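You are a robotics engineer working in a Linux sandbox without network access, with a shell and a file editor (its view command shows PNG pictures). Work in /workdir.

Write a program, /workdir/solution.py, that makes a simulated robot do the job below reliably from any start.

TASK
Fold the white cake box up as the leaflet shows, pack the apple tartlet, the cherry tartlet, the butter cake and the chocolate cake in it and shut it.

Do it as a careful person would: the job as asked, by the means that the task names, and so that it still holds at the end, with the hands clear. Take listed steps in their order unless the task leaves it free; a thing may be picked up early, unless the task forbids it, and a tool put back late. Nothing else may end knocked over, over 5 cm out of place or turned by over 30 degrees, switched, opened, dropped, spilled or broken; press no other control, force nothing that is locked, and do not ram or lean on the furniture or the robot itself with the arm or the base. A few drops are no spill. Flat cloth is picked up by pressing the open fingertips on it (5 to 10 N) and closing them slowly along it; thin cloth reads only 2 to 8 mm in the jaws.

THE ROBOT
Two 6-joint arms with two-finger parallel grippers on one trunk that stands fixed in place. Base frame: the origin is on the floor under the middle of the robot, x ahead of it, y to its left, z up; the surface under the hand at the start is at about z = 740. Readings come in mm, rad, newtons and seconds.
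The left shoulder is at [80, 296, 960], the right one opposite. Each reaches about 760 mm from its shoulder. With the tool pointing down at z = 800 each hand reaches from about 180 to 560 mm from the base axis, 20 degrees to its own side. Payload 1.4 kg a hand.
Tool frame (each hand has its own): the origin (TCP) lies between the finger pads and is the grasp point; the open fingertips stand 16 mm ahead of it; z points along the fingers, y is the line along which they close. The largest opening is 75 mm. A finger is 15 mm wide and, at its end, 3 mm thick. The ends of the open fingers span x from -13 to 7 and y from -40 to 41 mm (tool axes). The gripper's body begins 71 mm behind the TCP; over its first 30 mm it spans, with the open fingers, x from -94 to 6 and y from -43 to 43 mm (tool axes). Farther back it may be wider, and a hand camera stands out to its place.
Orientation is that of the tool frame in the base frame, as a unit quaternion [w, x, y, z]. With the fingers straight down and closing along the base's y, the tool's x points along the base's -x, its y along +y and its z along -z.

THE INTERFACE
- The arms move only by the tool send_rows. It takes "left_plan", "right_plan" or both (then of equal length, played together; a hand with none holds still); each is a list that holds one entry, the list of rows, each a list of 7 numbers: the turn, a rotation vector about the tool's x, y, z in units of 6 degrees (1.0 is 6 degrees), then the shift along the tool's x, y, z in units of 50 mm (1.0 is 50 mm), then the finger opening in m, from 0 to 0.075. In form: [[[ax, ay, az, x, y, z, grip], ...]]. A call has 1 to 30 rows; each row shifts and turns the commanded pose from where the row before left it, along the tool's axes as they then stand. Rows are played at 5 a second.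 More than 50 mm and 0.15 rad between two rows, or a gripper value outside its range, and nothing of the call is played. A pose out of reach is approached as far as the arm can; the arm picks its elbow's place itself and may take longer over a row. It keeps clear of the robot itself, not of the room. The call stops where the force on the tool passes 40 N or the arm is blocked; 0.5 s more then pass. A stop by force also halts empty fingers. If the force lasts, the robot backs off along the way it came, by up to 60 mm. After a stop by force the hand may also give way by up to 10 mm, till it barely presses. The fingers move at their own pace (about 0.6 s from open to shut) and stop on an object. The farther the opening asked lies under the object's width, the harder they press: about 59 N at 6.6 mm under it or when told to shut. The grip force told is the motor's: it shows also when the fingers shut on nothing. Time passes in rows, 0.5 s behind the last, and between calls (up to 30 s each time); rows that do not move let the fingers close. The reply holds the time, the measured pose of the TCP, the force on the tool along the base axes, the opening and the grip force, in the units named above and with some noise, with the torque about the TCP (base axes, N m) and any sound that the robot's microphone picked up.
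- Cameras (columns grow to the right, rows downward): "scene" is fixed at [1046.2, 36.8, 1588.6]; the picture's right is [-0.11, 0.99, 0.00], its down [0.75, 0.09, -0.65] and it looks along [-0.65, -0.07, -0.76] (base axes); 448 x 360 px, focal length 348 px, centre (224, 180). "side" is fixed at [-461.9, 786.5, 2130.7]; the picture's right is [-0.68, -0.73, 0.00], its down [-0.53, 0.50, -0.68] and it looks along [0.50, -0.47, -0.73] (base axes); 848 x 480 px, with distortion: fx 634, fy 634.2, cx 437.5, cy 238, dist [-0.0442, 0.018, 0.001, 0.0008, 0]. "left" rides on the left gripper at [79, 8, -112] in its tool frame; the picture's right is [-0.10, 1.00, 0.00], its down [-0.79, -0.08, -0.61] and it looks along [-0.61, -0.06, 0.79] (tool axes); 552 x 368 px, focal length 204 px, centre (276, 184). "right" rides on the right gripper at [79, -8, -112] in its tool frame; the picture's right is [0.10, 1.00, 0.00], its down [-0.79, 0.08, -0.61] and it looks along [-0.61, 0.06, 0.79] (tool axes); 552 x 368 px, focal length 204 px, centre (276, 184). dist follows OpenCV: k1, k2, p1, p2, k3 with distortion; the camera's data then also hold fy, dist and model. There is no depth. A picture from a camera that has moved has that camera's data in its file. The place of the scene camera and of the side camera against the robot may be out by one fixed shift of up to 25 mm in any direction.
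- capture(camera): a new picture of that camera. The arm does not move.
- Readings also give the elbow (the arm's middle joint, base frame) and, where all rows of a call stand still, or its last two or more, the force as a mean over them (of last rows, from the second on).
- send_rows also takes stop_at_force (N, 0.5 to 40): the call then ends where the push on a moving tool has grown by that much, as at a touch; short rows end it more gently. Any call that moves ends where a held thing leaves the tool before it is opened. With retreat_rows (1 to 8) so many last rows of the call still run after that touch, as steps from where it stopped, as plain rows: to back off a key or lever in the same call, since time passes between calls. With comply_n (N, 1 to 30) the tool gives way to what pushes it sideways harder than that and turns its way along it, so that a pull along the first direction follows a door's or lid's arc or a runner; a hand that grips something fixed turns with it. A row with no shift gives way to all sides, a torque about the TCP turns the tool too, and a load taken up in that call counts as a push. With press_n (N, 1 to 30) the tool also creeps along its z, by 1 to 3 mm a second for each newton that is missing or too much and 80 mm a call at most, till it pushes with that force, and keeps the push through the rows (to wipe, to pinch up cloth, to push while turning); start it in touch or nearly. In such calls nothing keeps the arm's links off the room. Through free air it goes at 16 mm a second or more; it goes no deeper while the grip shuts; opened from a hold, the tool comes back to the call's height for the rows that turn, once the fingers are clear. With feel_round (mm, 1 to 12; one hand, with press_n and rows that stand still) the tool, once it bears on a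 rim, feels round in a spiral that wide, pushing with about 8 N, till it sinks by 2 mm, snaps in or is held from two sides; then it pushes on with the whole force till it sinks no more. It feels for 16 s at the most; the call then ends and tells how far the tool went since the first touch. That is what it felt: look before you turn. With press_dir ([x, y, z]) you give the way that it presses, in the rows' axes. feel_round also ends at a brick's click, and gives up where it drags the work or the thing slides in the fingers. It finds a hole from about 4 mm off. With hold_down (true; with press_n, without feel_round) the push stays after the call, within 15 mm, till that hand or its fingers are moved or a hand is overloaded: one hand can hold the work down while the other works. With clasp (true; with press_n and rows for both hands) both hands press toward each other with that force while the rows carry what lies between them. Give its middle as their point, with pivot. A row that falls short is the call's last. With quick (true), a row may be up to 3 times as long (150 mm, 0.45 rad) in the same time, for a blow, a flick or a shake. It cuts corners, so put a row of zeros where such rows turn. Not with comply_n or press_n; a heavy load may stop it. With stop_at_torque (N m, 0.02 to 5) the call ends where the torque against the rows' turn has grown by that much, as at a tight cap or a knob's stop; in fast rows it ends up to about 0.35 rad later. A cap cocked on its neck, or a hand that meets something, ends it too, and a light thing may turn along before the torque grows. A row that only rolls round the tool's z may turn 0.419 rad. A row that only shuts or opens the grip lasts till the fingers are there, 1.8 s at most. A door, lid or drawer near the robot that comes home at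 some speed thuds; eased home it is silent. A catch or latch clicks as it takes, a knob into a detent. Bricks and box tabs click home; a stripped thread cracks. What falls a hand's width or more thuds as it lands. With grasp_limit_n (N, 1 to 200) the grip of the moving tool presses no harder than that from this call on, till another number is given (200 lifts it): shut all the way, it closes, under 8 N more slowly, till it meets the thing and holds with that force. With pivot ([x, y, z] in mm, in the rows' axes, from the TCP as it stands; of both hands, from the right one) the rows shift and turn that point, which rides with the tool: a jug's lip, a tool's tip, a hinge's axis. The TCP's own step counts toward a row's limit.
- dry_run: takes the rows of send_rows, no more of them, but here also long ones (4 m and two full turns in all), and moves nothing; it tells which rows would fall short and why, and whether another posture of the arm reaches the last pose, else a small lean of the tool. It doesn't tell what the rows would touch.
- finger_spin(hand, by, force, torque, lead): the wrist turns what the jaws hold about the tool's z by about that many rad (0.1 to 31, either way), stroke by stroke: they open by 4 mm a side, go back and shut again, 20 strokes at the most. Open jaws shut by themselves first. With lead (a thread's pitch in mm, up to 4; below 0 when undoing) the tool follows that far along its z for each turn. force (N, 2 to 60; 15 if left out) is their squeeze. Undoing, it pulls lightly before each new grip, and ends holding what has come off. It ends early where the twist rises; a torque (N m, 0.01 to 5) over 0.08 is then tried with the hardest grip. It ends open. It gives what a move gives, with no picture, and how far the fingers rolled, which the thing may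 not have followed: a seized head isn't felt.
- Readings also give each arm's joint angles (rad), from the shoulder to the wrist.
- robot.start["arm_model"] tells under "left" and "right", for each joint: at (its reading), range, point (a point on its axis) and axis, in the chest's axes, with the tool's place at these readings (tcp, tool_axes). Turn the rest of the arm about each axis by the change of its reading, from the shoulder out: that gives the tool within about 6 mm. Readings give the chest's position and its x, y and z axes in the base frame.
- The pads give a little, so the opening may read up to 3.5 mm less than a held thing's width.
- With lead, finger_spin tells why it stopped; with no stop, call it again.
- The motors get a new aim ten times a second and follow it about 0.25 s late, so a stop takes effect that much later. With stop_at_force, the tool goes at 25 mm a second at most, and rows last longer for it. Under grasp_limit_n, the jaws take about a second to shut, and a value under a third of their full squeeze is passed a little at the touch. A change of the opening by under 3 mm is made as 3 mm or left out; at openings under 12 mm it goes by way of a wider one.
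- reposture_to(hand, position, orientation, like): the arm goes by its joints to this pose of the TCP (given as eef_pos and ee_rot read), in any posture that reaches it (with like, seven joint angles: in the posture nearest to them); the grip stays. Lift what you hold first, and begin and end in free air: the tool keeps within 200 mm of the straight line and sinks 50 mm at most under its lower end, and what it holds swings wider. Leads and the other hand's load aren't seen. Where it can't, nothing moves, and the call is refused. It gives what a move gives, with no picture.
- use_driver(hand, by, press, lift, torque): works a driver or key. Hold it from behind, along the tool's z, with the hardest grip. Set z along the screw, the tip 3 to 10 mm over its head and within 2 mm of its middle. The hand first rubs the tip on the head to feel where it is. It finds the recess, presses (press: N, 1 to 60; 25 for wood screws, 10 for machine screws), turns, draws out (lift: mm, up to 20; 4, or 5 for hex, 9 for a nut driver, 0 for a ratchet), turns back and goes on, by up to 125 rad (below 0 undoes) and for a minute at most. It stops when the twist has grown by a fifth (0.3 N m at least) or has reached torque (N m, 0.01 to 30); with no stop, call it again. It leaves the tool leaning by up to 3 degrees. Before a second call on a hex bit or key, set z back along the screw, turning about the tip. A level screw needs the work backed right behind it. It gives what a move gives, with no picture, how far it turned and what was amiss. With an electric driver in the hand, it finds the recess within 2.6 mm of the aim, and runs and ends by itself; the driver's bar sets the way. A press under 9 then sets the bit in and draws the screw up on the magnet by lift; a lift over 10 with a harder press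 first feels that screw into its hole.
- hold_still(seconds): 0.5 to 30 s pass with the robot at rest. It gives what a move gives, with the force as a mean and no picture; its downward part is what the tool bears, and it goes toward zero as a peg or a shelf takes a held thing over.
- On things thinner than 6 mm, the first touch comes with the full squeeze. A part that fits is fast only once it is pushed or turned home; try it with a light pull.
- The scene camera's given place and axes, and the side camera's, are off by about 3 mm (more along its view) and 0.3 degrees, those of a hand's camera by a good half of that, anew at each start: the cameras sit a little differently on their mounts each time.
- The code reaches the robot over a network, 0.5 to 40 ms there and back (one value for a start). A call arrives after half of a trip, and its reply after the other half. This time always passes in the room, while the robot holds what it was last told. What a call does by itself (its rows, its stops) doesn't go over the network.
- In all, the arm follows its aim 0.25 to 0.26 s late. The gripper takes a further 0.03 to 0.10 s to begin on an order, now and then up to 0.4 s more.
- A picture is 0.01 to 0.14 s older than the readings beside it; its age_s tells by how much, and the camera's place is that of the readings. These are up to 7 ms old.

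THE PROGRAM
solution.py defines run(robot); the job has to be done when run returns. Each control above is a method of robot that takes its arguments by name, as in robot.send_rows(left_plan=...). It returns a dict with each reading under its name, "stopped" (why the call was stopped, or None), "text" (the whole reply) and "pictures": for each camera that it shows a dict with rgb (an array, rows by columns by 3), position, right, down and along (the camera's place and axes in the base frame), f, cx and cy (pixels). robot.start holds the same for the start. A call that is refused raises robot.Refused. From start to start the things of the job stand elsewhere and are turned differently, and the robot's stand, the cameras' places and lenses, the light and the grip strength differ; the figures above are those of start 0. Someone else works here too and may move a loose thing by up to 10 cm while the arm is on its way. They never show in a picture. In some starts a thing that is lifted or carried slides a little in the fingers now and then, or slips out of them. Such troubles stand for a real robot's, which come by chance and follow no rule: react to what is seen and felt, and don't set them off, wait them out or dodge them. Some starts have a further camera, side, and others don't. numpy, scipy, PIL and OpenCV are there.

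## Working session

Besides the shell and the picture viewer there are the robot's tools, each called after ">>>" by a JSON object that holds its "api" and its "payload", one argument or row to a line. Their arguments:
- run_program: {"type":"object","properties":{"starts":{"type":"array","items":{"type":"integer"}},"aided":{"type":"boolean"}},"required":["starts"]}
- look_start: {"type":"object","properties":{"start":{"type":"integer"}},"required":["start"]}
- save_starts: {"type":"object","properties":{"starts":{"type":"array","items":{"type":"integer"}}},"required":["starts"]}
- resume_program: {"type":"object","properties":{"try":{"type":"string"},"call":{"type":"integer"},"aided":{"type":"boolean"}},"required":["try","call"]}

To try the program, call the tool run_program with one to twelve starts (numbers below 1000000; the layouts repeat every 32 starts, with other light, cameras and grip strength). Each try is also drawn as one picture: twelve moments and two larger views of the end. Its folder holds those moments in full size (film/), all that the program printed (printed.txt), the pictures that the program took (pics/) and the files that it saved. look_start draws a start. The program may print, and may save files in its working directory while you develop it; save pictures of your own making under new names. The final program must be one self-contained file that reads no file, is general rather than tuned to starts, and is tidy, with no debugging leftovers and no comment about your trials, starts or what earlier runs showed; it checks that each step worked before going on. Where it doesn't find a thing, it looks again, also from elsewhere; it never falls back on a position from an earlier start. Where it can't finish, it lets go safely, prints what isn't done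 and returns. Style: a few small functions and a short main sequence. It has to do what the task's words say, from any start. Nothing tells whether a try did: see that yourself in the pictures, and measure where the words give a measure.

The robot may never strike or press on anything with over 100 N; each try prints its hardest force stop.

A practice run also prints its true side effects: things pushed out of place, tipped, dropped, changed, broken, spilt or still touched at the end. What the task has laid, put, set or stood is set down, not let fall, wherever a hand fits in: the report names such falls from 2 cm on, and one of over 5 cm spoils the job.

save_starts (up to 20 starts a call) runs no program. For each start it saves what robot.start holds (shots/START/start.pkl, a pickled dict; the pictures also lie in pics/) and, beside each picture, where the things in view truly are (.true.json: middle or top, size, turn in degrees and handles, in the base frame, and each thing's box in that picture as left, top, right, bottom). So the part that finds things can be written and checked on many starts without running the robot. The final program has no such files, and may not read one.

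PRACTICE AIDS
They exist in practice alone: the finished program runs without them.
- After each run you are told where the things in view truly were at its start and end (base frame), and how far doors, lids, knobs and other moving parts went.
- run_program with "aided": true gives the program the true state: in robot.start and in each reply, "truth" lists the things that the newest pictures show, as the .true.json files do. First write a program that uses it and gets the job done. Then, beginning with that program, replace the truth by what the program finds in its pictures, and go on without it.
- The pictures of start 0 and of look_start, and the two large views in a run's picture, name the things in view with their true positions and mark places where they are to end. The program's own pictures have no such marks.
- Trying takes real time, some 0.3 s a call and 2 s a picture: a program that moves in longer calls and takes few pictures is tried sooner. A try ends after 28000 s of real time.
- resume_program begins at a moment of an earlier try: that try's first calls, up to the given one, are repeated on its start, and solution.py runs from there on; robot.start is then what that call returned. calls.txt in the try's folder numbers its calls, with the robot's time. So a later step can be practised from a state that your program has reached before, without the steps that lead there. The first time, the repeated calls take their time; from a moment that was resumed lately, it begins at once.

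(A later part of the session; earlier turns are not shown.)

```bash
cd /workdir; cat src/a_geo.py src/b_box.py src/c_arm.py
```

```text
import itertools
import re

import cv2
import numpy as np

# Lengths are in mm, angles in degrees (joints: rad), forces in N. Poses are 4 x 4 matrices.
TABLE = 740.0
X, Y, Z = EYE = np.eye(3)
DOWN = np.diag([-1.0, 1, -1])
TIP = np.array([1.0, 0, 16])


class Trouble(Exception):
    """A step did not work out."""


def rot(v):
    return cv2.Rodrigues(np.asarray(v, float))[0]


def rotvec(R):
    return cv2.Rodrigues(np.ascontiguousarray(R))[0].ravel()


def turn(axis, degrees):
    return rot(np.radians(degrees) * np.asarray(axis, float))


def pose(p, R=EYE):
    T = np.eye(4)
    T[:3, :3], T[:3, 3] = R, p
    return T


def on_table(x, y, yaw=0):
    return pose([x, y, TABLE], turn(Z, yaw))


def swing(point, axis, degrees):
    """The motion that turns about an axis through a point."""
    R = turn(axis, degrees)
    return pose((EYE - R) @ point, R)


def inv(T):
    return pose(-T[:3, :3].T @ T[:3, 3], T[:3, :3].T)


def apply(T, points):
    return np.asarray(points) @ T[:3, :3].T + T[:3, 3]


def nudge(T, v):
    return T @ pose(v[:3], rot(np.radians(v[3:6])))


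def gap(A, B):
    """The nudge that takes pose A to pose B."""
    D = inv(A) @ B
    return np.r_[D[:3, 3], np.degrees(rotvec(D[:3, :3]))]


def line(A, B, step=15.0, angle=5.0):
    d = gap(A, B)
    n = int(max(np.linalg.norm(d[:3]) / step, np.linalg.norm(d[3:]) / angle)) + 1
    return [nudge(A, d * (k + 1) / n) for k in range(n)]


def square(M):
    u, _, vt = np.linalg.svd(np.array(M, float))
    return u @ vt


def unit(v):
    return np.asarray(v, float) / np.linalg.norm(v)


def wrap(degrees):
    return (degrees + 180) % 360 - 180


def tool_at(place, R, tip=TIP):
    """The tool's pose with orientation R and its point tip at the place given."""
    return pose(np.asarray(place, float) - R @ tip, R)


def backed(T, by):
    return T @ pose([0, 0, -by])


def block(T, low, high):
    """An obstacle: the cuboid between two corners in the frame T."""
    low, high = np.array(low, float), np.array(high, float)
    return np.c_[inv(T @ pose((low + high) / 2))[:3], (high - low) / 2]


def room(balls, blocks):
    """Least distance between balls (x, y, z, radius) and blocks."""
    blocks = np.reshape(blocks, (-1, 3, 5))
    d = np.abs(blocks[:, :, :3] @ balls[:, :3].T + blocks[:, :, 3:4]) - blocks[:, :, 4:]
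    return (np.linalg.norm(np.maximum(d, 0), axis=1) + np.minimum(d.max(1), 0) - balls[:, 3]).min(initial=1e3)


def apart(a, b):
    """Least distance between two sets of balls."""
    return (np.linalg.norm(a[:, None, :3] - b[:, :3], axis=2) - a[:, 3:] - b[:, 3]).min()


# The blank in its own frame: origin under the middle of the floor, x to the right side, y to the lid.
def mirrored(half):
    return half + [(-x, y) for x, y in half[::-1]]


def blank():
    """Each panel's parent, a point and the axis of its crease, and its outline."""
    panels = {
        'floor': (None, None, None, mirrored([(86.5, -74), (86.5, 74)])),
        'front': ('floor', -74 * Y, -X, mirrored([(86.5, -121), (86.5, -74)])),
        'top': ('front', -121 * Y, -X, mirrored([(83.5, -128), (83.5, -121)])),
        'inner': ('top', -128 * Y, -X, mirrored([(30, -171.5), (31, -174.5), (64, -174.5), (65, -171.5), (81.3, -171.5), (83.7, -128)])),
        'back': ('floor', 74 * Y, X, mirrored([(86.5, 74), (86.5, 120.7)])),
        'lid': ('back', 120.7 * Y, X, mirrored([(83, 120.7), (83, 259)])),
        'flap': ('lid', 259 * Y, X, mirrored([(77.5, 259), (66, 297.5)])),
    }
    for hand, s in SIGN.items():
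        side = hand + ' side'
        for name, parent, point, axis, outline in (
            (side, 'floor', s * 86.5 * X, -s * Y, [(86.5, -70.7), (134, -70.7), (134, 70.7), (86.5, 70.7)]),
            (hand + ' front ear', side, -70.7 * Y, -X, [(88.5, -129.5), (122, -129.5), (132, -111), (132, -70.7), (88.5, -70.7)]),
            (hand + ' back ear', side, 70.7 * Y, X, [(89, 70.7), (132, 70.7), (132, 105), (122, 124), (89, 124)]),
            (hand + ' wing', 'lid', s * 82 * X, -s * Y, [(82, 124.5), (98, 133.5), (111, 150), (121.5, 170), (121.5, 237), (82, 252)]),
        ):
            panels[name] = parent, point, axis, [(s * x, y) for x, y in outline][::s]
    return panels


SIGN = {'right': 1, 'left': -1}
OPPOSITE = {'right': 'left', 'left': 'right'}
PANELS = blank()
SLOTS = [[(s * 47.5 + a, -67 + b) for a, b in ((-18.3, -2.2), (-18.3, 2.2), (18.3, 2.2), (18.3, -2.2))] for s in (1, -1)]
SKIN = 1.5
MOVES = 'dx', 'dy', 'lift', 'spin', 'roll', 'pitch'


def panel_poses(box, state):
    """A state holds the creases' angles, and how the floor is moved from its place: dx, dy, lift, spin, roll (right end up), pitch (back end up)."""
    dx, dy, lift, spin, roll, pitch = (state.get(key, 0) for key in MOVES)
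    poses = {'floor': box @ pose([dx, dy, lift + SKIN], turn(Z, spin)) @ swing(-86.5 * np.sign(roll) * X, -Y, roll) @ swing(-74 * np.sign(pitch) * Y, X, pitch)}
    for name, (parent, point, axis, _) in PANELS.items():
        if parent:
            poses[name] = poses[parent] @ swing(point, axis, state.get(name, 0))
    return poses


def sweep(*stops, step=5.0):
    """The states on the way through the stops; each stop names only what changes."""
    states = [stops[0]]
    for stop in stops[1:]:
        last = states[-1]
        change = {key: stop[key] - last.get(key, 0) for key in stop}
        n = int(max(abs(by) / (3 if key in MOVES[:3] else 1) for key, by in change.items()) / step) + 1
        states += [{**last, **{key: stop[key] - by * (n - 1 - k) / n for key, by in change.items()}} for k in range(n)]
    return states


def panel_blocks(box, angles):
    return {name: block(T, [*np.min(PANELS[name][3], 0), -SKIN], [*np.max(PANELS[name][3], 0), SKIN])
            for name, T in panel_poses(box, angles).items()}


def finger_balls():
    balls = []
    for h, thick in ((1, 2.2), (8, 3.7), (16, 5.4), (25, 7.3), (35, 9.5), (47, 15), (60, 23), (72, 28)):
        for x in np.linspace(6 - thick / 2, min(-4 - h, 30 - 1.6 * h) + thick / 2, 2 + h // 14):
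            balls += [(x, s * thick / 2, 16 - h, thick / 2) for s in (1, -1)]
    return np.array(balls)


FINGERS = finger_balls()
HAND = np.array([(79, 0, -112, 24), (42, 0, -115, 12), (12, 0, -115, 12), (-44, -38, -125, 27), (-44, 38, -125, 27), (-44, 0, -140, 34)]
                + [(x, y, -82, 17) for x in (-78, -44, -10) for y in (-28, 0, 28)], float)
JAWS = np.array([(x, s * y, z, 12) for s in (1, -1) for x, y, z in ((-86, 52, -56), (-45, 52, -42), (-4, 56, -52), (-5, 44, 8))], float)
# The links' balls: how far along the link from its joint, how far out from it, radius.
LINKS = {3: np.array([(70, 0, 34), (60, 70, 30), (83, 72, 30), (0, 0, 48)]),
         2: np.array([(220, 8, 41), (155, 30, 36), (90, 37, 42), (20, 30, 60)]),
         1: np.array([(along, 0, 42) for along in (200, 150, 100, 50, 0)])}
STAND = [block(np.eye(4), (-90, -430, 790), (165, 430, 851)), block(np.eye(4), (-120, -80, 0), (60, 80, 1600))]


class Arm:
    """One arm: its kinematics, how far it truly is from its readings, and the rows that steer it."""

    # The unknown errors: joint offsets, sag per N m, play of the wrist, gain of two joints, base pose,
    # camera mount, and what is left over at a single picture.
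    SPREAD = np.r_[1, 1.5, 1.5, 2.5, 2.5, 4, 0.07, 0.1, 0.3, 0.4, 0.3, 1.0, 0.5, 4, 4, 4, 0.6, 1, 0.3, np.repeat([1.7, 0.2, 0.9, 0.2], 3)]
    TYPICAL = np.r_[np.zeros(6), 0.03, 0.05, 0.5, 0.5, 0.25, np.zeros(20)]
    STIFFNESS = np.array([80, 80, 80, 10, 10, 10])
    MASS = np.array([0, 1.5, 1.0, 0.47, 0.37, 0.55])
    FRICTION = np.radians([0.18, 0.7, 0.5, 0.33, 0.38, 0.42])
    DROOP = np.radians([0, 0.3, -0.3, 0, 0, 0])

    def __init__(self, start, name):
        model = start['arm_model'][name]
        self.name = name
        self.used = [i for i, a in enumerate(model['axis']) if np.any(a)]
        chest = pose(start['chest position'], square(start['chest axes']).T)
        self.at, self.range, point, axis = (np.array(model[k], float)[self.used] for k in ('at', 'range', 'point', 'axis'))
        self.point, self.axis = apply(chest, point), np.array([chest[:3, :3] @ unit(a) for a in axis])
        self.point[4] = self.point[5] + self.axis[5] * (self.axis[5] @ (self.point[4] - self.point[5]))
        self.tool = chest @ pose(model['tcp'], square(model['tool_axes']).T)
        self.errors = self.TYPICAL.copy()
        self.hear(start)
        self.rebase()
        self.grip = self.width

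    def chain(self, q):
        """The tool's pose as it is read, and the joints' places and axes."""
        R, p, points, axes = EYE, np.zeros(3), np.zeros((6, 3)), np.zeros((6, 3))
        for i in range(6):
            points[i], axes[i] = R @ self.point[i] + p, R @ self.axis[i]
            R = R @ rot(self.axis[i] * (q[i] - self.at[i]))
            p = points[i] - R @ self.point[i]
        return pose(p, R) @ self.tool, points, axes

    def solve(self, T):
        """The joint angles for a pose, not checked against their ranges."""
        across, bend, roll = self.axis[[1, 4, 5]]
        out = np.cross(across, Z)
        flat = lambda v: complex(v @ out, v[2])
        M = T @ inv(self.tool)
        wrist = apply(M, self.point[4]) - self.point[0]
        yaw = np.angle(complex(wrist @ out, wrist @ across))
        R = rot(-yaw * Z) @ M[:3, :3]
        tilt = np.arccos(np.clip(R @ roll @ across, -1, 1)) - np.arccos(roll @ across)
        tilt *= -np.sign(np.cross(bend, roll) @ across)
        pitch = np.angle(flat(rot(tilt * bend) @ roll) / flat(R @ roll))
        rest = rot(-tilt * bend) @ rot(-pitch * across) @ R
        spin = np.arctan2(np.cross(bend, rest @ bend) @ roll, bend @ rest @ bend)
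        shoulder, upper, fore, last = (flat(v) for v in np.diff(self.point[:5], axis=0))
        reach = flat(rot(-yaw * Z) @ wrist) - shoulder - last * np.exp(-1j * pitch)
        elbow = np.arccos(np.clip((abs(reach) ** 2 - abs(upper) ** 2 - abs(fore) ** 2) / (2 * abs(upper * fore)), -1, 1))
        fold = elbow + np.angle(fore / upper)
        lift = np.angle((upper + fore * np.exp(-1j * fold)) / reach)
        return np.radians(wrap(np.degrees(self.at + [yaw * self.axis[0, 2], lift, fold, pitch - lift - fold, tilt, spin])))

    def slack(self, q):
        """Degrees left to the nearest joint limit or to a stretched elbow."""
        return np.degrees(min((q - self.range[:, 0]).min(), (self.range[:, 1] - q).min(), q[2] - 0.45))

    def bend(self, q, x):
        """How far the joints truly are from their readings q, given the errors x."""
        T, points, axes = self.chain(q)
        middles = np.r_[(points[:-1] + points[1:]) / 2, [apply(T, [-40, 0, -100])]]
        arms = np.cumsum((self.MASS[:, None] * middles)[::-1], 0)[::-1] - np.cumsum(self.MASS[::-1])[::-1, None] * points
        load = 9.81e-3 * (arms[:, 0] * axes[:, 1] - arms[:, 1] * axes[:, 0])
        d = x[:6].copy()
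        d[1:5] += x[6:10] * load[1:5]
        d[3] += x[10] * np.tanh(load[3] / 0.05)
        d[[0, 4]] += x[11:13] * (q[[0, 4]] - [0.5, 1.57])
        return np.radians(d)

    def base(self, x):
        return nudge(pose(self.point[0]), x[13:19]) @ pose(-self.point[0])

    def true(self, q=None, x=None):
        """Where the tool truly is at the readings q."""
        q, x = self.q if q is None else q, self.errors if x is None else x
        return nudge(self.base(x) @ self.chain(q + self.bend(q, x))[0], x[25:31])

    def joints(self, T):
        """The readings at which the tool truly is at T."""
        x = self.errors
        real = self.solve(inv(self.base(x)) @ T @ inv(nudge(np.eye(4), x[25:31])))
        return real - self.bend(real, x)

    def balls(self, q, width, T=None):
        """As balls: the fingers, the rest of the arm, and the arm with the room that the robot keeps for open fingers."""
        T, (_, points, axes) = self.true(q) if T is None else T, self.chain(q)
        fingers = FINGERS[:, :3] + np.sign(FINGERS[:, 1:2]) * Y * width / 2
        body = [np.c_[apply(T, HAND[:, :3]), HAND[:, 3]]]
        for joint, link in LINKS.items():
            along = unit(points[joint + 1] - points[joint])
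            body.append(np.c_[points[joint] + link[:, :2] @ [along, np.cross(along, axes[joint])], link[:, 2]])
        return np.c_[apply(T, fingers), FINGERS[:, 3]], np.vstack(body), np.vstack([np.c_[apply(T, JAWS[:, :3]), JAWS[:, 3]], *body])

    def hear(self, reply):
        w, *v = reply[self.name + '_ee_rot']
        self.read = pose(reply[self.name + '_eef_pos'], rot(2 * np.arctan2(np.linalg.norm(v), w) * unit(v)))
        self.q = (np.array(reply[self.name + '_joint angles'])[self.used] + self.solve(self.read)) / 2
        self.width, self.force = reply[self.name + '_width'], np.array(reply[self.name + '_force'])

    def rebase(self):
        self.sent, self.aim, self.lead = self.read, self.q, np.zeros(6)

    def settle(self):
        """In free air: if the joints are not where they were sent, work out again what the robot was last told."""
        if np.any(np.abs(self.q - self.aim) > 2 * self.FRICTION + 0.006):
            self.sent = self.chain(self.q + self.lead * self.FRICTION - self.DROOP)[0]
            return False
        return True

    def lag(self, way):
        """The push along a direction that the tips lack to reach their aim."""
        T, points, axes = self.chain(self.q)
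        levers = np.cross(axes, apply(T, TIP) - points) @ way
        return levers @ (self.aim - self.q) / (levers ** 2 @ (1e-3 / self.STIFFNESS))

    def give(self, q, push):
        """How far the joints must be sent beyond q for the tips to push as asked."""
        T, points, axes = self.chain(q)
        return np.cross(axes, apply(T, TIP) - points) @ push / 1000 / self.STIFFNESS

    def row(self, q, grip, push):
        """The row that takes the joints to q. It leads them by what friction holds back and by the push."""
        self.lead = np.clip(self.lead + (q - self.aim) / 0.006, -1, 1)
        self.aim, self.grip = q, grip
        d = gap(self.sent, self.chain(np.clip(q + self.lead * self.FRICTION - self.DROOP + self.give(q, push), *self.range.T))[0])
        d /= max(1, np.linalg.norm(d[:3]) / 49, np.linalg.norm(d[3:]) / 8.5)
        self.sent = nudge(self.sent, d)
        return [*map(float, d[3:] / 6), *map(float, d[:3] / 50), float(np.clip(grip, 0, 75) / 1000)]
```

```bash
cd /workdir; cat src/e_rig.py
```

```text
NO_PUSH = np.zeros(3)
TOP = block(np.eye(4), (100, -2000, 600), (2000, 2000, TABLE))
AMPLE = 20.0


class Rig:
    """Both arms, what is known of the box and of the things round it, and moves that keep clear of them."""

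    def __init__(self, robot):
        self.robot = robot
        self.arms = [Arm(robot.start, name) for name in SIGN]
        self.place, self.angles, self.things = np.zeros(3), {}, {}
        self.cover = np.diag(np.r_[10, 10, 3, Arm.SPREAD, Arm.SPREAD] ** 2)
        self.holder = None
        self.random = np.random.default_rng(0)

    @property
    def box(self):
        return on_table(*self.place)

    def other(self, arm):
        return self.arms[arm is self.arms[0]]

    def scene(self, without=(), box=None, **angles):
        """The box's panels as blocks, with some creases at other angles."""
        blocks = panel_blocks(self.box if box is None else box, {**self.angles, **angles})
        return np.array(list(blocks.values())), np.array([b for name, b in blocks.items() if name not in without])

    def margin(self, arm, q, width, scene, others, T=None):
        """How freely the arm stands at q, in mm; below 0 it cannot stand there."""
        slack = 2.5 * arm.slack(q)
        if slack < 0:
            return slack - 50
        fingers, body, hull = arm.balls(q, width, T)
        things = [*STAND, *self.things.values()]
        return min(slack, room(body, [TOP, *things, *scene[0]]) - 5, room(fingers, things) - 3, 4 * room(fingers, scene[1]),
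                   4 * (min(fingers[:, 2] - fingers[:, 3]) - TABLE + 7), apart(body[:len(HAND)], body[len(HAND) + 4:]) + 10,
                   room(hull, STAND) - 10, apart(hull, others) - 15 if len(others) else AMPLE)

    def body(self, arm, q=None, push=NO_PUSH):
        q = arm.aim if q is None else q
        return arm.balls(q + arm.give(q, push), 0)[2]

    def swept(self, option):
        """The balls of an option's arm at all its stations: where they are, and where they are sent to make their push."""
        arm, _, stations = option[:3]
        return (np.vstack([self.body(arm, arm.joints(s[0])) for s in stations]),
                np.vstack([self.body(arm, arm.joints(s[0]), *s[3:]) for s in stations]))

    def ranked(self, options, others=(), keep=1, least=0):
        """The best of the options (arm, cost, [(pose, opening, scene)], details) that have the least margin asked, with their scores."""
        best = []
        for option in sorted(options, key=lambda o: o[1]):
            arm, cost, stations = option[:3]
            bar, margin = best[-1][0] if len(best) == keep else -np.inf, AMPLE
            for T, width, scene, *_ in stations[-1:] + stations[:-1]:
                if margin - cost <= bar or margin < least:
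                    break
                margin = min(margin, self.margin(arm, arm.joints(T), width, scene, others, T))
            if margin >= least and margin - cost > bar:
                best = sorted(best + [(margin - cost, option)], key=lambda b: -b[0])[:keep]
        return best

    def play(self, arm, steps, **options):
        """Run through the steps (joint angles, opening, push); tell whether all were played."""
        for first in range(0, len(steps), 30):
            sent, rows = [(arm.sent, arm.aim)], []
            for step in steps[first:first + 30]:
                rows.append(arm.row(*step))
                sent.append((arm.sent, arm.aim))
            self.reply = self.robot.send_rows(**{arm.name + '_plan': [rows]}, **options)
            for each in self.arms:
                each.hear(self.reply)
            short = re.search(r'row (\d+).*short by ([\d.]+) mm', ' '.join(str(self.reply[key]) for key in self.reply if 'out of reach' in key))
            if self.reply['stopped']:
                log('STOP', arm.name, self.reply['stopped'])
                arm.rebase()
                return False
            if short:
                log('SHORT', arm.name, short[0])
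                (before, arm.aim), (after, _) = sent[int(short[1]) - 1:][:2]
                step = gap(before, after)
                arm.sent = nudge(before, step * max(0, 1 - float(short[2]) / (np.linalg.norm(step[:3]) + 0.1)))
                return False
        return True

    def move(self, arm, poses, grip=None, push=NO_PUSH, **options):
        pushes = np.broadcast_to(push, (len(poses), 3))
        grips = np.broadcast_to(arm.grip if grip is None else grip, len(poses))
        if not self.play(arm, list(zip(map(arm.joints, poses), grips, pushes)), **options):
            raise Trouble(f'the {arm.name} arm was stopped')

    def go(self, arm, T, grip=None, push=NO_PUSH, step=15.0, **options):
        self.move(arm, line(arm.true(arm.aim), T, step), grip, push, **options)

    def route(self, arm, goal, width):
        """Joint angles along a free way to the goal: straight if possible, else by way of higher places."""
        scene, others = self.scene(), self.body(self.other(arm))
        margin = lambda q: self.margin(arm, q, width, scene, others)
        ends = [(arm.true(q)[:3, 3], q, margin(q)) for q in (arm.aim, goal)]

        def leg(a, b):
            n = int(max(np.abs(b - a).max() / 0.12, np.abs(b - a)[:5].sum() / 0.16, np.abs(b - a)[:3].sum() / 0.075)) + 1
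            return np.linspace(a, b, n + 1)[1:]

        def free(q):
            at = arm.true(q)[:3, 3]
            return margin(q) >= min(35, *(min(m, 15) - 2 + 0.2 * np.linalg.norm(at - p) for p, _, m in ends), 2.5 * arm.slack(q) - 0.1,
                                    *(apart(b[:len(HAND)], b[len(HAND) + 4:]) + 9 for b in [arm.balls(q, width)[1]]))

        def via(q, reach):
            T = pose(self.random.normal([-0.2 * reach, 0, reach], reach / 3)) @ arm.true(q)
            return arm.joints(nudge(T, np.r_[0, 0, 0, self.random.normal(0, reach / 8, 3)]))

        for attempt in range(150):
            a, b = (via(q, self.random.uniform(40, 90 + 3 * attempt)) for q in (arm.aim, goal))
            stops = [arm.aim, *([], [b], [a], [a, b])[min(attempt, 3)], goal]
            if min(map(arm.slack, stops[1:-1]), default=9) < 3:
                continue
            legs = [leg(*pair) for pair in zip(stops, stops[1:])]
            if all(free(q) for qs in legs for q in qs):
                return [q for qs in legs for q in (*qs, qs[-1])]
        raise Trouble(f'no free way for the {arm.name} arm')

    def travel(self, arm, T, grip=None):
        grip = arm.grip if grip is None else grip
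        if not self.play(arm, [(q, grip, NO_PUSH) for q in self.route(arm, arm.joints(T), grip)]):
            raise Trouble(f'the {arm.name} arm was stopped on its way')
        if not arm.settle():
            log('RESYNC', arm.name, np.degrees(arm.q - arm.aim))
            self.play(arm, [(arm.aim, grip, NO_PUSH)] * 2)

    def park(self, arm):
        self.travel(arm, tool_at([270, -300 * SIGN[arm.name], TABLE + 190], DOWN))

    def snap(self, camera):
        reply = self.robot.capture(camera=camera)
        self.truth = reply.get('truth')
        return reply['pictures'][camera]

    def look(self, arm, moved=(0.5, 0.2), free={}, reaches=(12, 8, 5, 3, 3)):
        pic = self.snap(arm.name)
        n = len(Arm.SPREAD)
        own = np.arange(n) + 3 + n * self.arms.index(arm)
        arm.errors[25:] = 0
        self.cover[own[25:]] = self.cover[:, own[25:]] = 0
        self.cover[own[25:], own[25:]] = Arm.SPREAD[25:] ** 2
        self.cover[:3, :3] += np.diag(np.square([moved[0], moved[0], moved[1]]))
        mount = inv(arm.read) @ camera_pose(pic)

        def camera(x):
            return inv(on_table(*x[:3])) @ nudge(arm.true(x=x[own]) @ mount, x[own[19:25]])

        x = np.r_[self.place, self.arms[0].errors, self.arms[1].errors]
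        C = camera(x)
        J = np.zeros((6, len(x)))
        for i in (0, 1, 2, *own):
            J[:, i] = gap(C, camera(x + 0.01 * (np.arange(len(x)) == i))) / 0.01
        S = J @ self.cover @ J.T
        fit = fit_outline(pic, C, S, self.angles, free, reaches)
        record(self, pic, C, S, free, fit)
        if fit is None or fit['good'] < max(30, 0.6 * fit['seen'], 0.15 * fit['all']):
            return None
        K = self.cover @ J.T @ np.linalg.inv(S)
        new = x + K @ fit['x'][:6]
        new += K @ gap(camera(new), nudge(C, fit['x']))
        self.cover -= K @ (S - fit['cover'][:6, :6]) @ K.T
        self.place, self.arms[0].errors, self.arms[1].errors = new[:3], new[3:3 + n], new[3 + n:]
        self.angles = fit['angles']
        return fit
```

```bash
cd /workdir; cat src/f_ops.py
```

```text
STRADDLE = 34.0
SPOTS = {'side': [(110, -35), (110, 0), (110, 35)], 'ear': [(112, 102), (109, 115)], 'wing': [(97, 195), (97, 220)],
         'flap': [(-40, 274), (0, 274), (40, 274)], 'inner': [(-50, -146), (0, -146), (50, -146)]}


def facing(normal, along, lean, flip):
    """A tool orientation that closes along normal and points along the other direction, leaned round normal."""
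    y = flip * unit(normal)
    z = turn(unit(normal), lean) @ unit(along - y * (y @ along))
    return np.c_[np.cross(y, z), y, z]


FLOOR = list(itertools.product((-62, 0, 62), (-45, 0, 48)))


def sendable(rig, arm, q, force, others):
    body = rig.body(arm, q, -force * Z)
    return room(body, STAND) > 18 and apart(body, others) > 18


def presses(rig, arm, scenes, spots, force, others):
    """Ways for the shut fingers to hold the box down at one of the spots."""
    for (x, y), lean, way, yaw in itertools.product(spots, (0, 20, 35), (-70, -35, 0, 35, 70), (-90, -45, 0, 45, 90)):
        if lean or not way:
            spot = apply(rig.box, [x, y, 3])
            home = unit((arm.point[0] - spot) * [1, 1, 0])
            R = turn(turn(Z, way) @ np.cross(Z, home), lean) @ turn(Z, yaw + np.degrees(np.arctan2(-home[1], -home[0]))) @ DOWN
            T = tool_at(spot + 5 * abs(R[2, 0]) * Z, R)
            q = arm.joints(T)
            if arm.slack(q) > 0 and sendable(rig, arm, q, force, others):
                yield arm, lean / 20, [(pose(45 * Z) @ T, 0, rig.scene())] + [(pose(6 * Z) @ T, 0, scene) for scene in scenes], inv(rig.box) @ T, (x, y)


def let_go(rig):
    arm, rig.holder = rig.holder, None
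    if arm:
        rig.go(arm, arm.true(arm.aim))
        rig.go(arm, pose(45 * Z) @ arm.true(arm.aim))
    return arm


def whole(scene):
    """The scene for a hand that only holds the box down: it keeps well away from every raised panel."""
    blocks = scene[0].copy()
    blocks[np.abs(blocks[:, 2, 2]) < 0.97, :, 4] += 7
    return scene[0], blocks


def best_pair(rig, options, spots, force, least=0):
    """The best option for one hand that leaves room for the other to hold the box down, and that hold."""
    options = list(options)
    alone = rig.ranked(options, keep=12, least=least)
    if not spots or not alone:
        return alone and (alone[0][1], None)
    holder = rig.holder
    if holder and rig.spot in spots and rig.force == force and not least:
        for score, option in rig.ranked([o for o in options if o[0] is not holder], rig.body(holder), least=8):
            above = pose(6 * Z) @ holder.true(holder.aim)
            if score > alone[0][0] - 8 and min(rig.margin(holder, holder.aim, 0, whole(s[2]), [], above) for s in option[2]) > 5 and sendable(rig, holder, holder.aim, force, rig.swept(option)[1]):
                return option, 'same'
    best, top = None, -np.inf
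    for score, option in alone:
        if score > top + 1:
            arm, cost, stations = option[:3]
            swept, sent = rig.swept(option)
            for other, hold in rig.ranked(presses(rig, rig.other(arm), [whole(s[2]) for s in stations[::2]], spots, force, sent), swept, least=least):
                if min(score, other - cost) > top:
                    best, top = (option, hold), min(score, other - cost)
    return best


def hold_down(rig, hold, force):
    holder, _, _, G, spot = hold
    rig.travel(holder, pose(45 * Z) @ rig.box @ G, 0)
    rig.look(holder)
    T = rig.box @ G
    down = [pose(up * Z) @ T for up in (35, 25, 16, 9, 4, 1)]
    rig.holder, rig.spot, rig.force = holder, spot, force
    rig.move(holder, down + [T] * 7, push=np.outer([0] * 7 + [0.1, 0.25, 0.45, 0.65, 0.85, 1], -force * Z))


def prepare(rig, what, ways, spots=(), force=15, wish=None):
    """Pick one of the ways to do a step, after moving the box if need be. The other hand holds it down at one of the spots, or is parked."""
    for attempt in range(3):
        pair = best_pair(rig, ways(), spots, force)
        if pair or not wish:
            break
        relocate(rig, wish, lambda: best_pair(rig, ways(), spots, force, 4 + 2 * attempt))
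    if not pair:
        raise Trouble(f'no way to {what}')
    option, hold = pair
    log('plan', what, option[0].name, option[1], 'hold', hold if hold in (None, 'same') else hold[4])
    if hold != 'same':
        let_go(rig)
        rig.park(option[0] if hold else rig.other(option[0]))
        if hold:
            hold_down(rig, hold, force)
    return option


def clearance(rig, state):
    """How far the blank is from the things round it."""
    points = np.vstack([apply(T, RIMS[name][0][::2]) for name, T in panel_poses(rig.box, state).items()])
    return room(np.c_[points, np.zeros(len(points))], [*STAND, *rig.things.values()])


def relocate(rig, wish, good):
    """Drag the box by a side to the free place nearest to the one wished for that is good for the next step."""
    start, least = rig.place, min(12, clearance(rig, rig.angles) - 1)
    steps = np.array(list(itertools.product(range(-3, 4), range(-7, 8), range(-3, 4))))
    for step in sorted(steps, key=lambda step: np.linalg.norm(step * (1, 0.6, 1))):
        goal = wish + step * (20, 25, 10)
        dx, dy = (inv(rig.box) @ on_table(*goal))[:2, 3]
        states = sweep(rig.angles, {'dx': dx, 'dy': dy, 'spin': wrap(goal[2] - start[2])})
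        if clearance(rig, states[-1]) < 12 or any(clearance(rig, state) < least for state in states):
            continue
        rig.place = goal
        fine = good()
        rig.place = start
        ways = lambda: (way for hand in SIGN for way in pinching(rig, hand + ' side', states, range(-40, 41, 10)))
        if fine and rig.ranked(ways()):
            log('plan move', start.round(), goal)
            grasp = prepare(rig, 'move the box', ways)
            pinch(rig, grasp, {grasp[3]: 3})
            dx, dy = (inv(rig.box) @ on_table(*goal))[:2, 3]
            follow(rig, grasp, {'dx': dx, 'dy': dy, 'spin': wrap(goal[2] - rig.place[2])})
            rig.place, rig.angles = goal, {name: a for name, a in rig.angles.items() if name in PANELS}
            release(rig, grasp[0])
            rig.look(grasp[0], (4, 2)); peek(rig, 'moved', grasp[0])
            return
    raise Trouble('no good place for the box')


def viewing(rig, arm, target, distance, yaw):
    """Ways to look at a point from that far, with the hand turned by about yaw from the way to its base."""
    home = unit((arm.point[0] - target) * [1, 1, 0])
    sight, scene = turn(Y, -14) @ Z, rig.scene()
    for lean, more, extra in itertools.product(range(0, 51, 10), (0, -20, 20), (0, 50, 100)):
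        R = turn(np.cross(Z, home), lean) @ turn(Z, yaw + more + np.degrees(np.arctan2(-home[1], -home[0]))) @ DOWN
        yield arm, lean / 5 + abs(more) / 10 + extra / 20, [(tool_at(target, R, HAND[0, :3] + (distance + extra) * sight), arm.grip, scene)]


def view(rig, arm, target, distance, yaw=0):
    body = rig.body(rig.other(arm))
    for _, (_, _, stations) in rig.ranked(viewing(rig, arm, target, distance, yaw), body):
        rig.travel(arm, stations[0][0])
        return True
    return False


def calibrate(rig):
    for arm in rig.arms:
        rig.park(rig.other(arm))
        for distance, yaw in ((300, 0), (220, 55), (220, -55)):
            if view(rig, arm, rig.box[:3, 3], distance, yaw):
                rig.look(arm, reaches=(24, 16, 10, 6, 4, 3))


def tilted(rig, panel, by):
    """The state with the blank tipped up about a crease whose panel stays on the table."""
    s = np.sign(PANELS[panel][1][0])
    return {'roll': -s * by, panel: by}


def rubbing(rig, panel, edges, states, roll):
    """Ways for the inner face of one finger to take a point of a panel's edge along through the states."""
    width, out = 45, np.cross(Z, PANELS[panel][2])
    frames = [panel_poses(np.eye(4), {**rig.angles, **angles})[panel] for angles in states]
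    picks = np.unique(np.linspace(0, len(states) - 1, 2 + len(states) // 15).astype(int))
    scenes = {k: rig.scene([panel, *PANELS][:1 if roll > 10 else None], **states[k]) for k in picks}
    finger = unit(Z + np.tan(np.radians(roll)) * out)
    along = np.array([F[:3, :3] @ out for F in frames])
    past = np.cross(finger, along) @ PANELS[panel][2]
    inward = -np.where(past[:, None] > 0, along, finger)
    for arm, (cost, edge), lean, flip in itertools.product(rig.arms, enumerate(edges), (0, -15, 15, -30, 30, -42, 42), (1, -1)):
        R = facing(np.tan(np.radians(roll)) * Z - out, -Z, lean, flip)
        arc = np.array([apply(F, [*edge, -SKIN]) for F in frames])
        first = min((arc[0, 2] - 5 * abs(R[2, 0])) / finger[2], 12)
        overlap = np.interp(np.maximum.accumulate(past), (0, 0.4), (first, 12 - 5 * abs(R[2, 0])))
        path = [tool_at(p, R, TIP - flip * width / 2 * Y) for p in arc + overlap[:, None] * inward]
        stations = [(pose(14 * out + 30 * Z) @ path[0], 0), (pose(14 * out) @ path[0], 0)] + [(path[k], k) for k in scenes]
        yield arm, abs(lean) / 4 + cost, [(rig.box @ T, width, scenes[k]) for T, k in stations], path, out, along


def steer(rig, arm, rows):
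    """Play rows of a pose and a push, both in the box's frame, and perhaps an opening."""
    poses, pushes, *widths = zip(*rows)
    return rig.move(arm, [rig.box @ T for T in poses], *widths, push=np.array(pushes) @ rig.box[:3, :3].T)


def engage(rig, option, press, free={}):
    """Bring the fingertip down beside the panel's edge, and against it."""
    arm, _, stations, path, out, _ = option
    rig.travel(arm, stations[0][0], stations[0][1])
    rig.look(arm, free=free)
    steer(rig, arm, [(pose(off * out + up * Z) @ path[0], -inward * out - down * Z) for off, up, inward, down in (
        (13, 18, 0, 0), (12, 9, 0, 0), (12, 4, 0, 0), (12, 1, 0, 0), (11, 0, 0, 1.5), (7, 0, 1, 2), (3, 0, 1.5, 2),
        *((0, 0, part * press, 3) for part in (0.35, 0.55, 0.8, 1)))])
    peek(rig, 'edge', arm)


def pry(rig, panel, edges, spots, wish=None):
    """Hold a panel down and tip the rest of the blank up by the opposite edge, so that the panel stays a little raised."""
    hand, kind = panel.split()
    s, tilts = SIGN[hand], np.r_[0:6:0.75, 6:43:2]
    ways = lambda: rubbing(rig, f'{OPPOSITE[hand]} {kind}', [(-s * x, y) for x, y in edges], [tilted(rig, panel, by) for by in tilts], 8)
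    option = prepare(rig, 'pry up the ' + panel, ways, [(s * x, y) for x, y in spots], 26, wish)
    arm, _, _, path, out, along = option
    engage(rig, option, 7)
    pushes = 1.2 * np.cross(PANELS[panel][2], -along) - 7 * along
    steer(rig, arm, list(zip(path, pushes))); peek(rig, 'top', arm)
    down = path[:12:-1]
    steer(rig, arm, [(T, -press * out) for T, press in zip(down, np.linspace(6, 2, len(down)))]
          + [(pose(off * out - 2 * Z) @ path[12], NO_PUSH) for off in (0, 4, 10, 20, 35)])
    let_go(rig)
    rig.angles[panel] = 9
    rig.look(arm, (2, 1), {panel: 5}); peek(rig, 'pried', arm)


def bend(rig, panel, edges, spots, top, force, wish=None):
    """Push a raised panel over with a fingertip, well past upright, and let its crease set there."""
    s, axis = SIGN[panel.split()[0]], PANELS[panel][2]
    bends = np.r_[np.arange(rig.angles[panel], 40, 2.5), np.arange(top, max(40, rig.angles[panel]), -4)[::-1]]
    ways = lambda: rubbing(rig, panel, [(s * x, y) for x, y in edges], [{panel: a} for a in bends], 25)
    option = prepare(rig, 'bend the ' + panel, ways, [(s * x, y) for x, y in spots], 26, wish)
    arm, _, _, path, out, along = option
    engage(rig, option, 7)
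    normal = np.cross(axis, along)
    ways = normal * np.interp(bends, (65, 90), (1, 1.33))[:, None] - along * np.interp(bends, (9, 65), (1.5, 0))[:, None]
    cuts = np.r_[0, np.searchsorted(bends, (60, 90, 120, 140)), len(bends)]
    for part in [*map(slice, cuts, cuts[1:]), slice(-1, None), slice(-1, None)]:
        steer(rig, arm, list(zip(path[part], force * ways[part])))
        lag = arm.lag(rig.box[:3, :3] @ normal[part][-1])
        force += 0.6 * lag
        log('  at', bends[part][-1], 'lag', lag, 'force', force)
    peek(rig, 'bent', arm)
    rig.robot.hold_still(seconds=6)
    rest = KEEPS * top
    back = np.flatnonzero(bends > rest - 8)[::-2]
    steer(rig, arm, [(path[k], force * ways[k] * max(0, bends[k] - rest) / (top - rest)) for k in back]
          + [(pose(off * out + up * Z) @ path[back[-1]], NO_PUSH) for off, up in ((6, 4), (12, 15), (15, 30), (15, 45))])
    rig.angles[panel] = rest
    rig.look(arm, (2, 1), {panel: 8}); peek(rig, 'set', arm)


KEEPS = 0.59


def pinching(rig, panel, states, leans, spots=None):
    """Ways to pinch a panel and follow it through the states. Shutting the fingers twists it to the first of them."""
    words, ahead = panel.split(), abs(states[0].get(panel, 0) - rig.angles.get(panel, 0))
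    mirror = [SIGN.get(words[0], 1), -1 if 'front' in words else 1, 0]
    picks = [states[k] for k in np.unique(np.linspace(0, len(states) - 1, 6).astype(int))]
    frames = [(panel_poses(rig.box, state)[panel], rig.scene([panel], **state)) for state in picks]
    now, scene = panel_poses(rig.box, rig.angles)[panel], rig.scene([panel])
    square_on, width = np.cross(PANELS[panel][2], Z), STRADDLE + 0.5 * ahead
    for spot, lean, flip in itertools.product(spots or SPOTS[words[-1]], leans, (1, -1)):
        spot = np.r_[spot, 0] * mirror
        G = tool_at(spot, facing(Z, square_on, lean, flip))
        T = tool_at(apply(now, spot), (frames[0][0] @ G)[:3, :3])
        stations = [(backed(T, by), width, scene) for by in (45, 0)] + [(P @ G, 3, scene) for P, scene in frames]
        for arm in rig.arms:
            yield arm, ahead / 8, stations, panel, G, states


def follow(rig, grasp, *stops, push=NO_PUSH):
    arm, _, _, panel, G, _ = grasp
    states = sweep(rig.angles, *stops)
    rig.move(arm, [panel_poses(rig.box, state)[panel] @ G for state in states], push=push)
    rig.angles = states[-1]


def pinch(rig, grasp, free):
    arm, _, stations, panel, G, states = grasp
    planned = panel_poses(rig.box, rig.angles)[panel]
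    rig.travel(arm, *stations[0][:2])
    rig.look(arm, free=free)
    T = panel_poses(rig.box, rig.angles)[panel] @ inv(planned) @ stations[1][0]
    rig.angles[panel] = max(rig.angles.get(panel, 0), states[0].get(panel, 0))
    shut = line(T, panel_poses(rig.box, rig.angles)[panel] @ G, 6)
    rig.move(arm, line(arm.true(arm.aim), backed(T, 35)) + line(backed(T, 35), T, 8))
    rig.move(arm, shut + shut[-1:] * 3, np.r_[np.linspace(arm.grip, 14, len(shut)), 0, 0, 0])
    peek(rig, 'pinched', arm)
    if arm.width < 1:
        raise Trouble(f'missed the {panel}')


def release(rig, arm, width=STRADDLE):
    T = arm.true(arm.aim)
    rig.move(arm, [T] * 2 + line(T, backed(T, 45)), width)


def crease(rig, grasp):
    """Bend the pinched panel as planned, let the crease set, ease it back and let go."""
    arm, _, _, panel, _, states = grasp
    top = states[-1][panel]
    follow(rig, grasp, {panel: top}); peek(rig, 'bent', arm)
    rig.robot.hold_still(seconds=6 if top > 140 else 2)
    follow(rig, grasp, {panel: max(KEEPS * top, states[0].get(panel, 0))})
    release(rig, arm, STRADDLE + max(0, rig.angles[panel] - KEEPS * top))
    rig.angles[panel] = KEEPS * top


def tuck(rig, ear):
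    """Fold an ear in till it stays square to its side."""
    side, s = PANELS[ear][0], SIGN[ear.split()[0]]
    spots = [(-s * x, y) for x in (0, 60) for y in (-150, -100, -45, 0, 45, 100, 150, 200)]
    now = {**rig.angles, side: min(rig.angles[side], 86)}
    ways = lambda: ((arm, cost + (156 - top) / 2, *rest) for top in (156, 151) for ahead in (10, 30, 50)
                    for arm, cost, *rest in pinching(rig, ear, sweep({**now, ear: now.get(ear, 0) + ahead}, {ear: top}),
                                                     [a + b for a in (-90, 90) for b in (0, -10, 10, -20, 20, -30, 30)]))
    grasp = prepare(rig, 'fold the ' + ear, ways, spots, 14, (390, 0, -90))
    log('plan   top', grasp[5][0][ear], grasp[5][-1][ear])
    pinch(rig, grasp, {ear: 10, side: 2})
    crease(rig, grasp); peek(rig, 'folded', grasp[0])


CHAIN = 'front', 'top', 'inner'
BACK_OF_FLOOR = list(itertools.product((-30, -10, 10, 30), (20, 42)))


def tip_forward(rig):
    """Hold the front wall down and tip the box up by a side, so that the wall stays raised."""
    states = sweep(rig.angles, {'pitch': 46, 'front': 46})
    ways = lambda: (way for hand in SIGN for way in pinching(rig, hand + ' side', states, range(-40, 41, 10), spots=[(110, 20), (110, 45)]))
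    grasp = prepare(rig, 'tip the box forward', ways, list(itertools.product((0, -45, 45), (-97, -106))), 24, (420, 0, -90))
    pinch(rig, grasp, {grasp[3]: 3})
    follow(rig, grasp, states[-1], push=3 * Z); peek(rig, 'tipped', grasp[0])
    rig.robot.hold_still(seconds=4)
    follow(rig, grasp, {'pitch': 27, 'front': 27}, push=Z); peek(rig, 'back', grasp[0])
    let_go(rig)
    follow(rig, grasp, {'pitch': 0}); peek(rig, 'down', grasp[0])
    release(rig, grasp[0])
    rig.look(grasp[0], (3, 1.5), {'front': 5})


def rolling(rig, states, pushes):
    """Ways for the back of one finger to push the front wall up and the inner wall over, while the other opens to come down outside."""
    frames = [panel_poses(np.eye(4), state)['inner'] for state in states]
    widths = [np.interp(state['top'], (15, 48), (12, 48)) for state in states]
    scenes = {k: rig.scene(('floor', *CHAIN), **states[k]) for k in np.linspace(0, len(states) - 1, 7).astype(int)}
    for arm, x, lean, flip in itertools.product(rig.arms, (0, 45, -45), (0, -15, 15, -30, 30), (1, -1)):
        R, path = facing(Y, -Z, lean, flip), []
        for F, state, width in zip(frames, states, widths):
            roll = turn(X, np.interp(state['front'], (45, 90), (6, 0)))
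            finger = roll @ unit([0, 0.21, 1])
            inward = F[:3, 1] if np.cross(finger, F[:3, 1])[0] > 0 else -finger
            edge = apply(F, [x, -174.5 if x else -171.5, -SKIN])
            path.append(tool_at(edge + ((17 if x else 14) - 5 * abs(R[2, 0])) * inward, roll @ R, TIP + flip * (width / 2 + 2) * Y))
        home = tool_at([x, -70.5, 3.5 + 5 * abs(R[2, 0])], R)
        stations = [(pose([0, -14, up]) @ path[0], 0) for up in (35, 0)] + [(path[k], k) for k in scenes] + [(home, len(path) - 1)]
        yield arm, abs(lean) / 4, [(rig.box @ T, widths[k], scenes[k], rig.box[:3, :3] @ pushes[k]) for T, k in stations], path, home, widths


def roll_over(rig):
    stops = (rig.angles['front'], 0, 0), (rig.angles['front'] + 18, 7, 6), (90, 7, 6), (90, 90, 10), (90, 90, 25)
    states = sweep(*(dict(zip(CHAIN, stop)) for stop in stops), step=3.5)
    frames = [panel_poses(np.eye(4), state)['inner'] for state in states]
    total = np.array([sum(state.values()) for state in states])
    forces = np.interp(total, (total[0], total[0] + 25, 103, 115, 190, 195), (0, 2.6, 2.2, 4.6, 5.4, 7))
    pushes = [force * F[:3, 2] - F[:3, 1] * np.interp(a, (55, 85), (-force, 0)) for force, F, a in zip(forces, frames, total)]
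    option = prepare(rig, 'roll the front wall over', lambda: rolling(rig, states, pushes), BACK_OF_FLOOR, 17, (420, 0, -90))
    arm, _, stations, path, home, widths = option
    rig.travel(arm, *stations[0][:2])
    rig.look(arm, free={'front': 5}); peek(rig, 'behind', arm)
    rows = [(pose([0, y, z]) @ path[0], NO_PUSH, 12) for y, z in ((-14, 24), (-14, 12), (-14, 0), (-10, 0), (-5, 0))] + list(zip(path, pushes, widths))
    steer(rig, arm, rows); peek(rig, 'rolled', arm)
    top = path[-1][2, 3] - home[2, 3]
    steer(rig, arm, [(pose([0, 13, top]) @ home, [0, 1, -8], 36)] * 2
          + [(pose([0, 13, up]) @ home, [0, 2, -9], 36) for up in np.linspace(top, 0, 12)] + [(pose(13 * Y) @ home, [0, 2, -3], 36)]); peek(rig, 'down', arm)
    rig.tmp = rig.arms.index(arm), home; save(rig, 'down')
    lock(rig, arm, home)


def lock(rig, arm, home):
    for widths in ((32, 28, 24, 20), (16, 16), (12, 12), (6, 6, 6), (0, 0, 0)):
        steer(rig, arm, [(pose(max(w - 10, 0) / 2 * Y) @ home, [0, 2, -1], w) for w in widths]); peek(rig, f'squeezed {widths[-1]}', arm)
    rig.robot.hold_still(seconds=2); peek(rig, 'held', arm)
    rig.angles.update(dict.fromkeys(CHAIN, 90))
    release(rig, arm, 24); peek(rig, 'locked', arm)
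```

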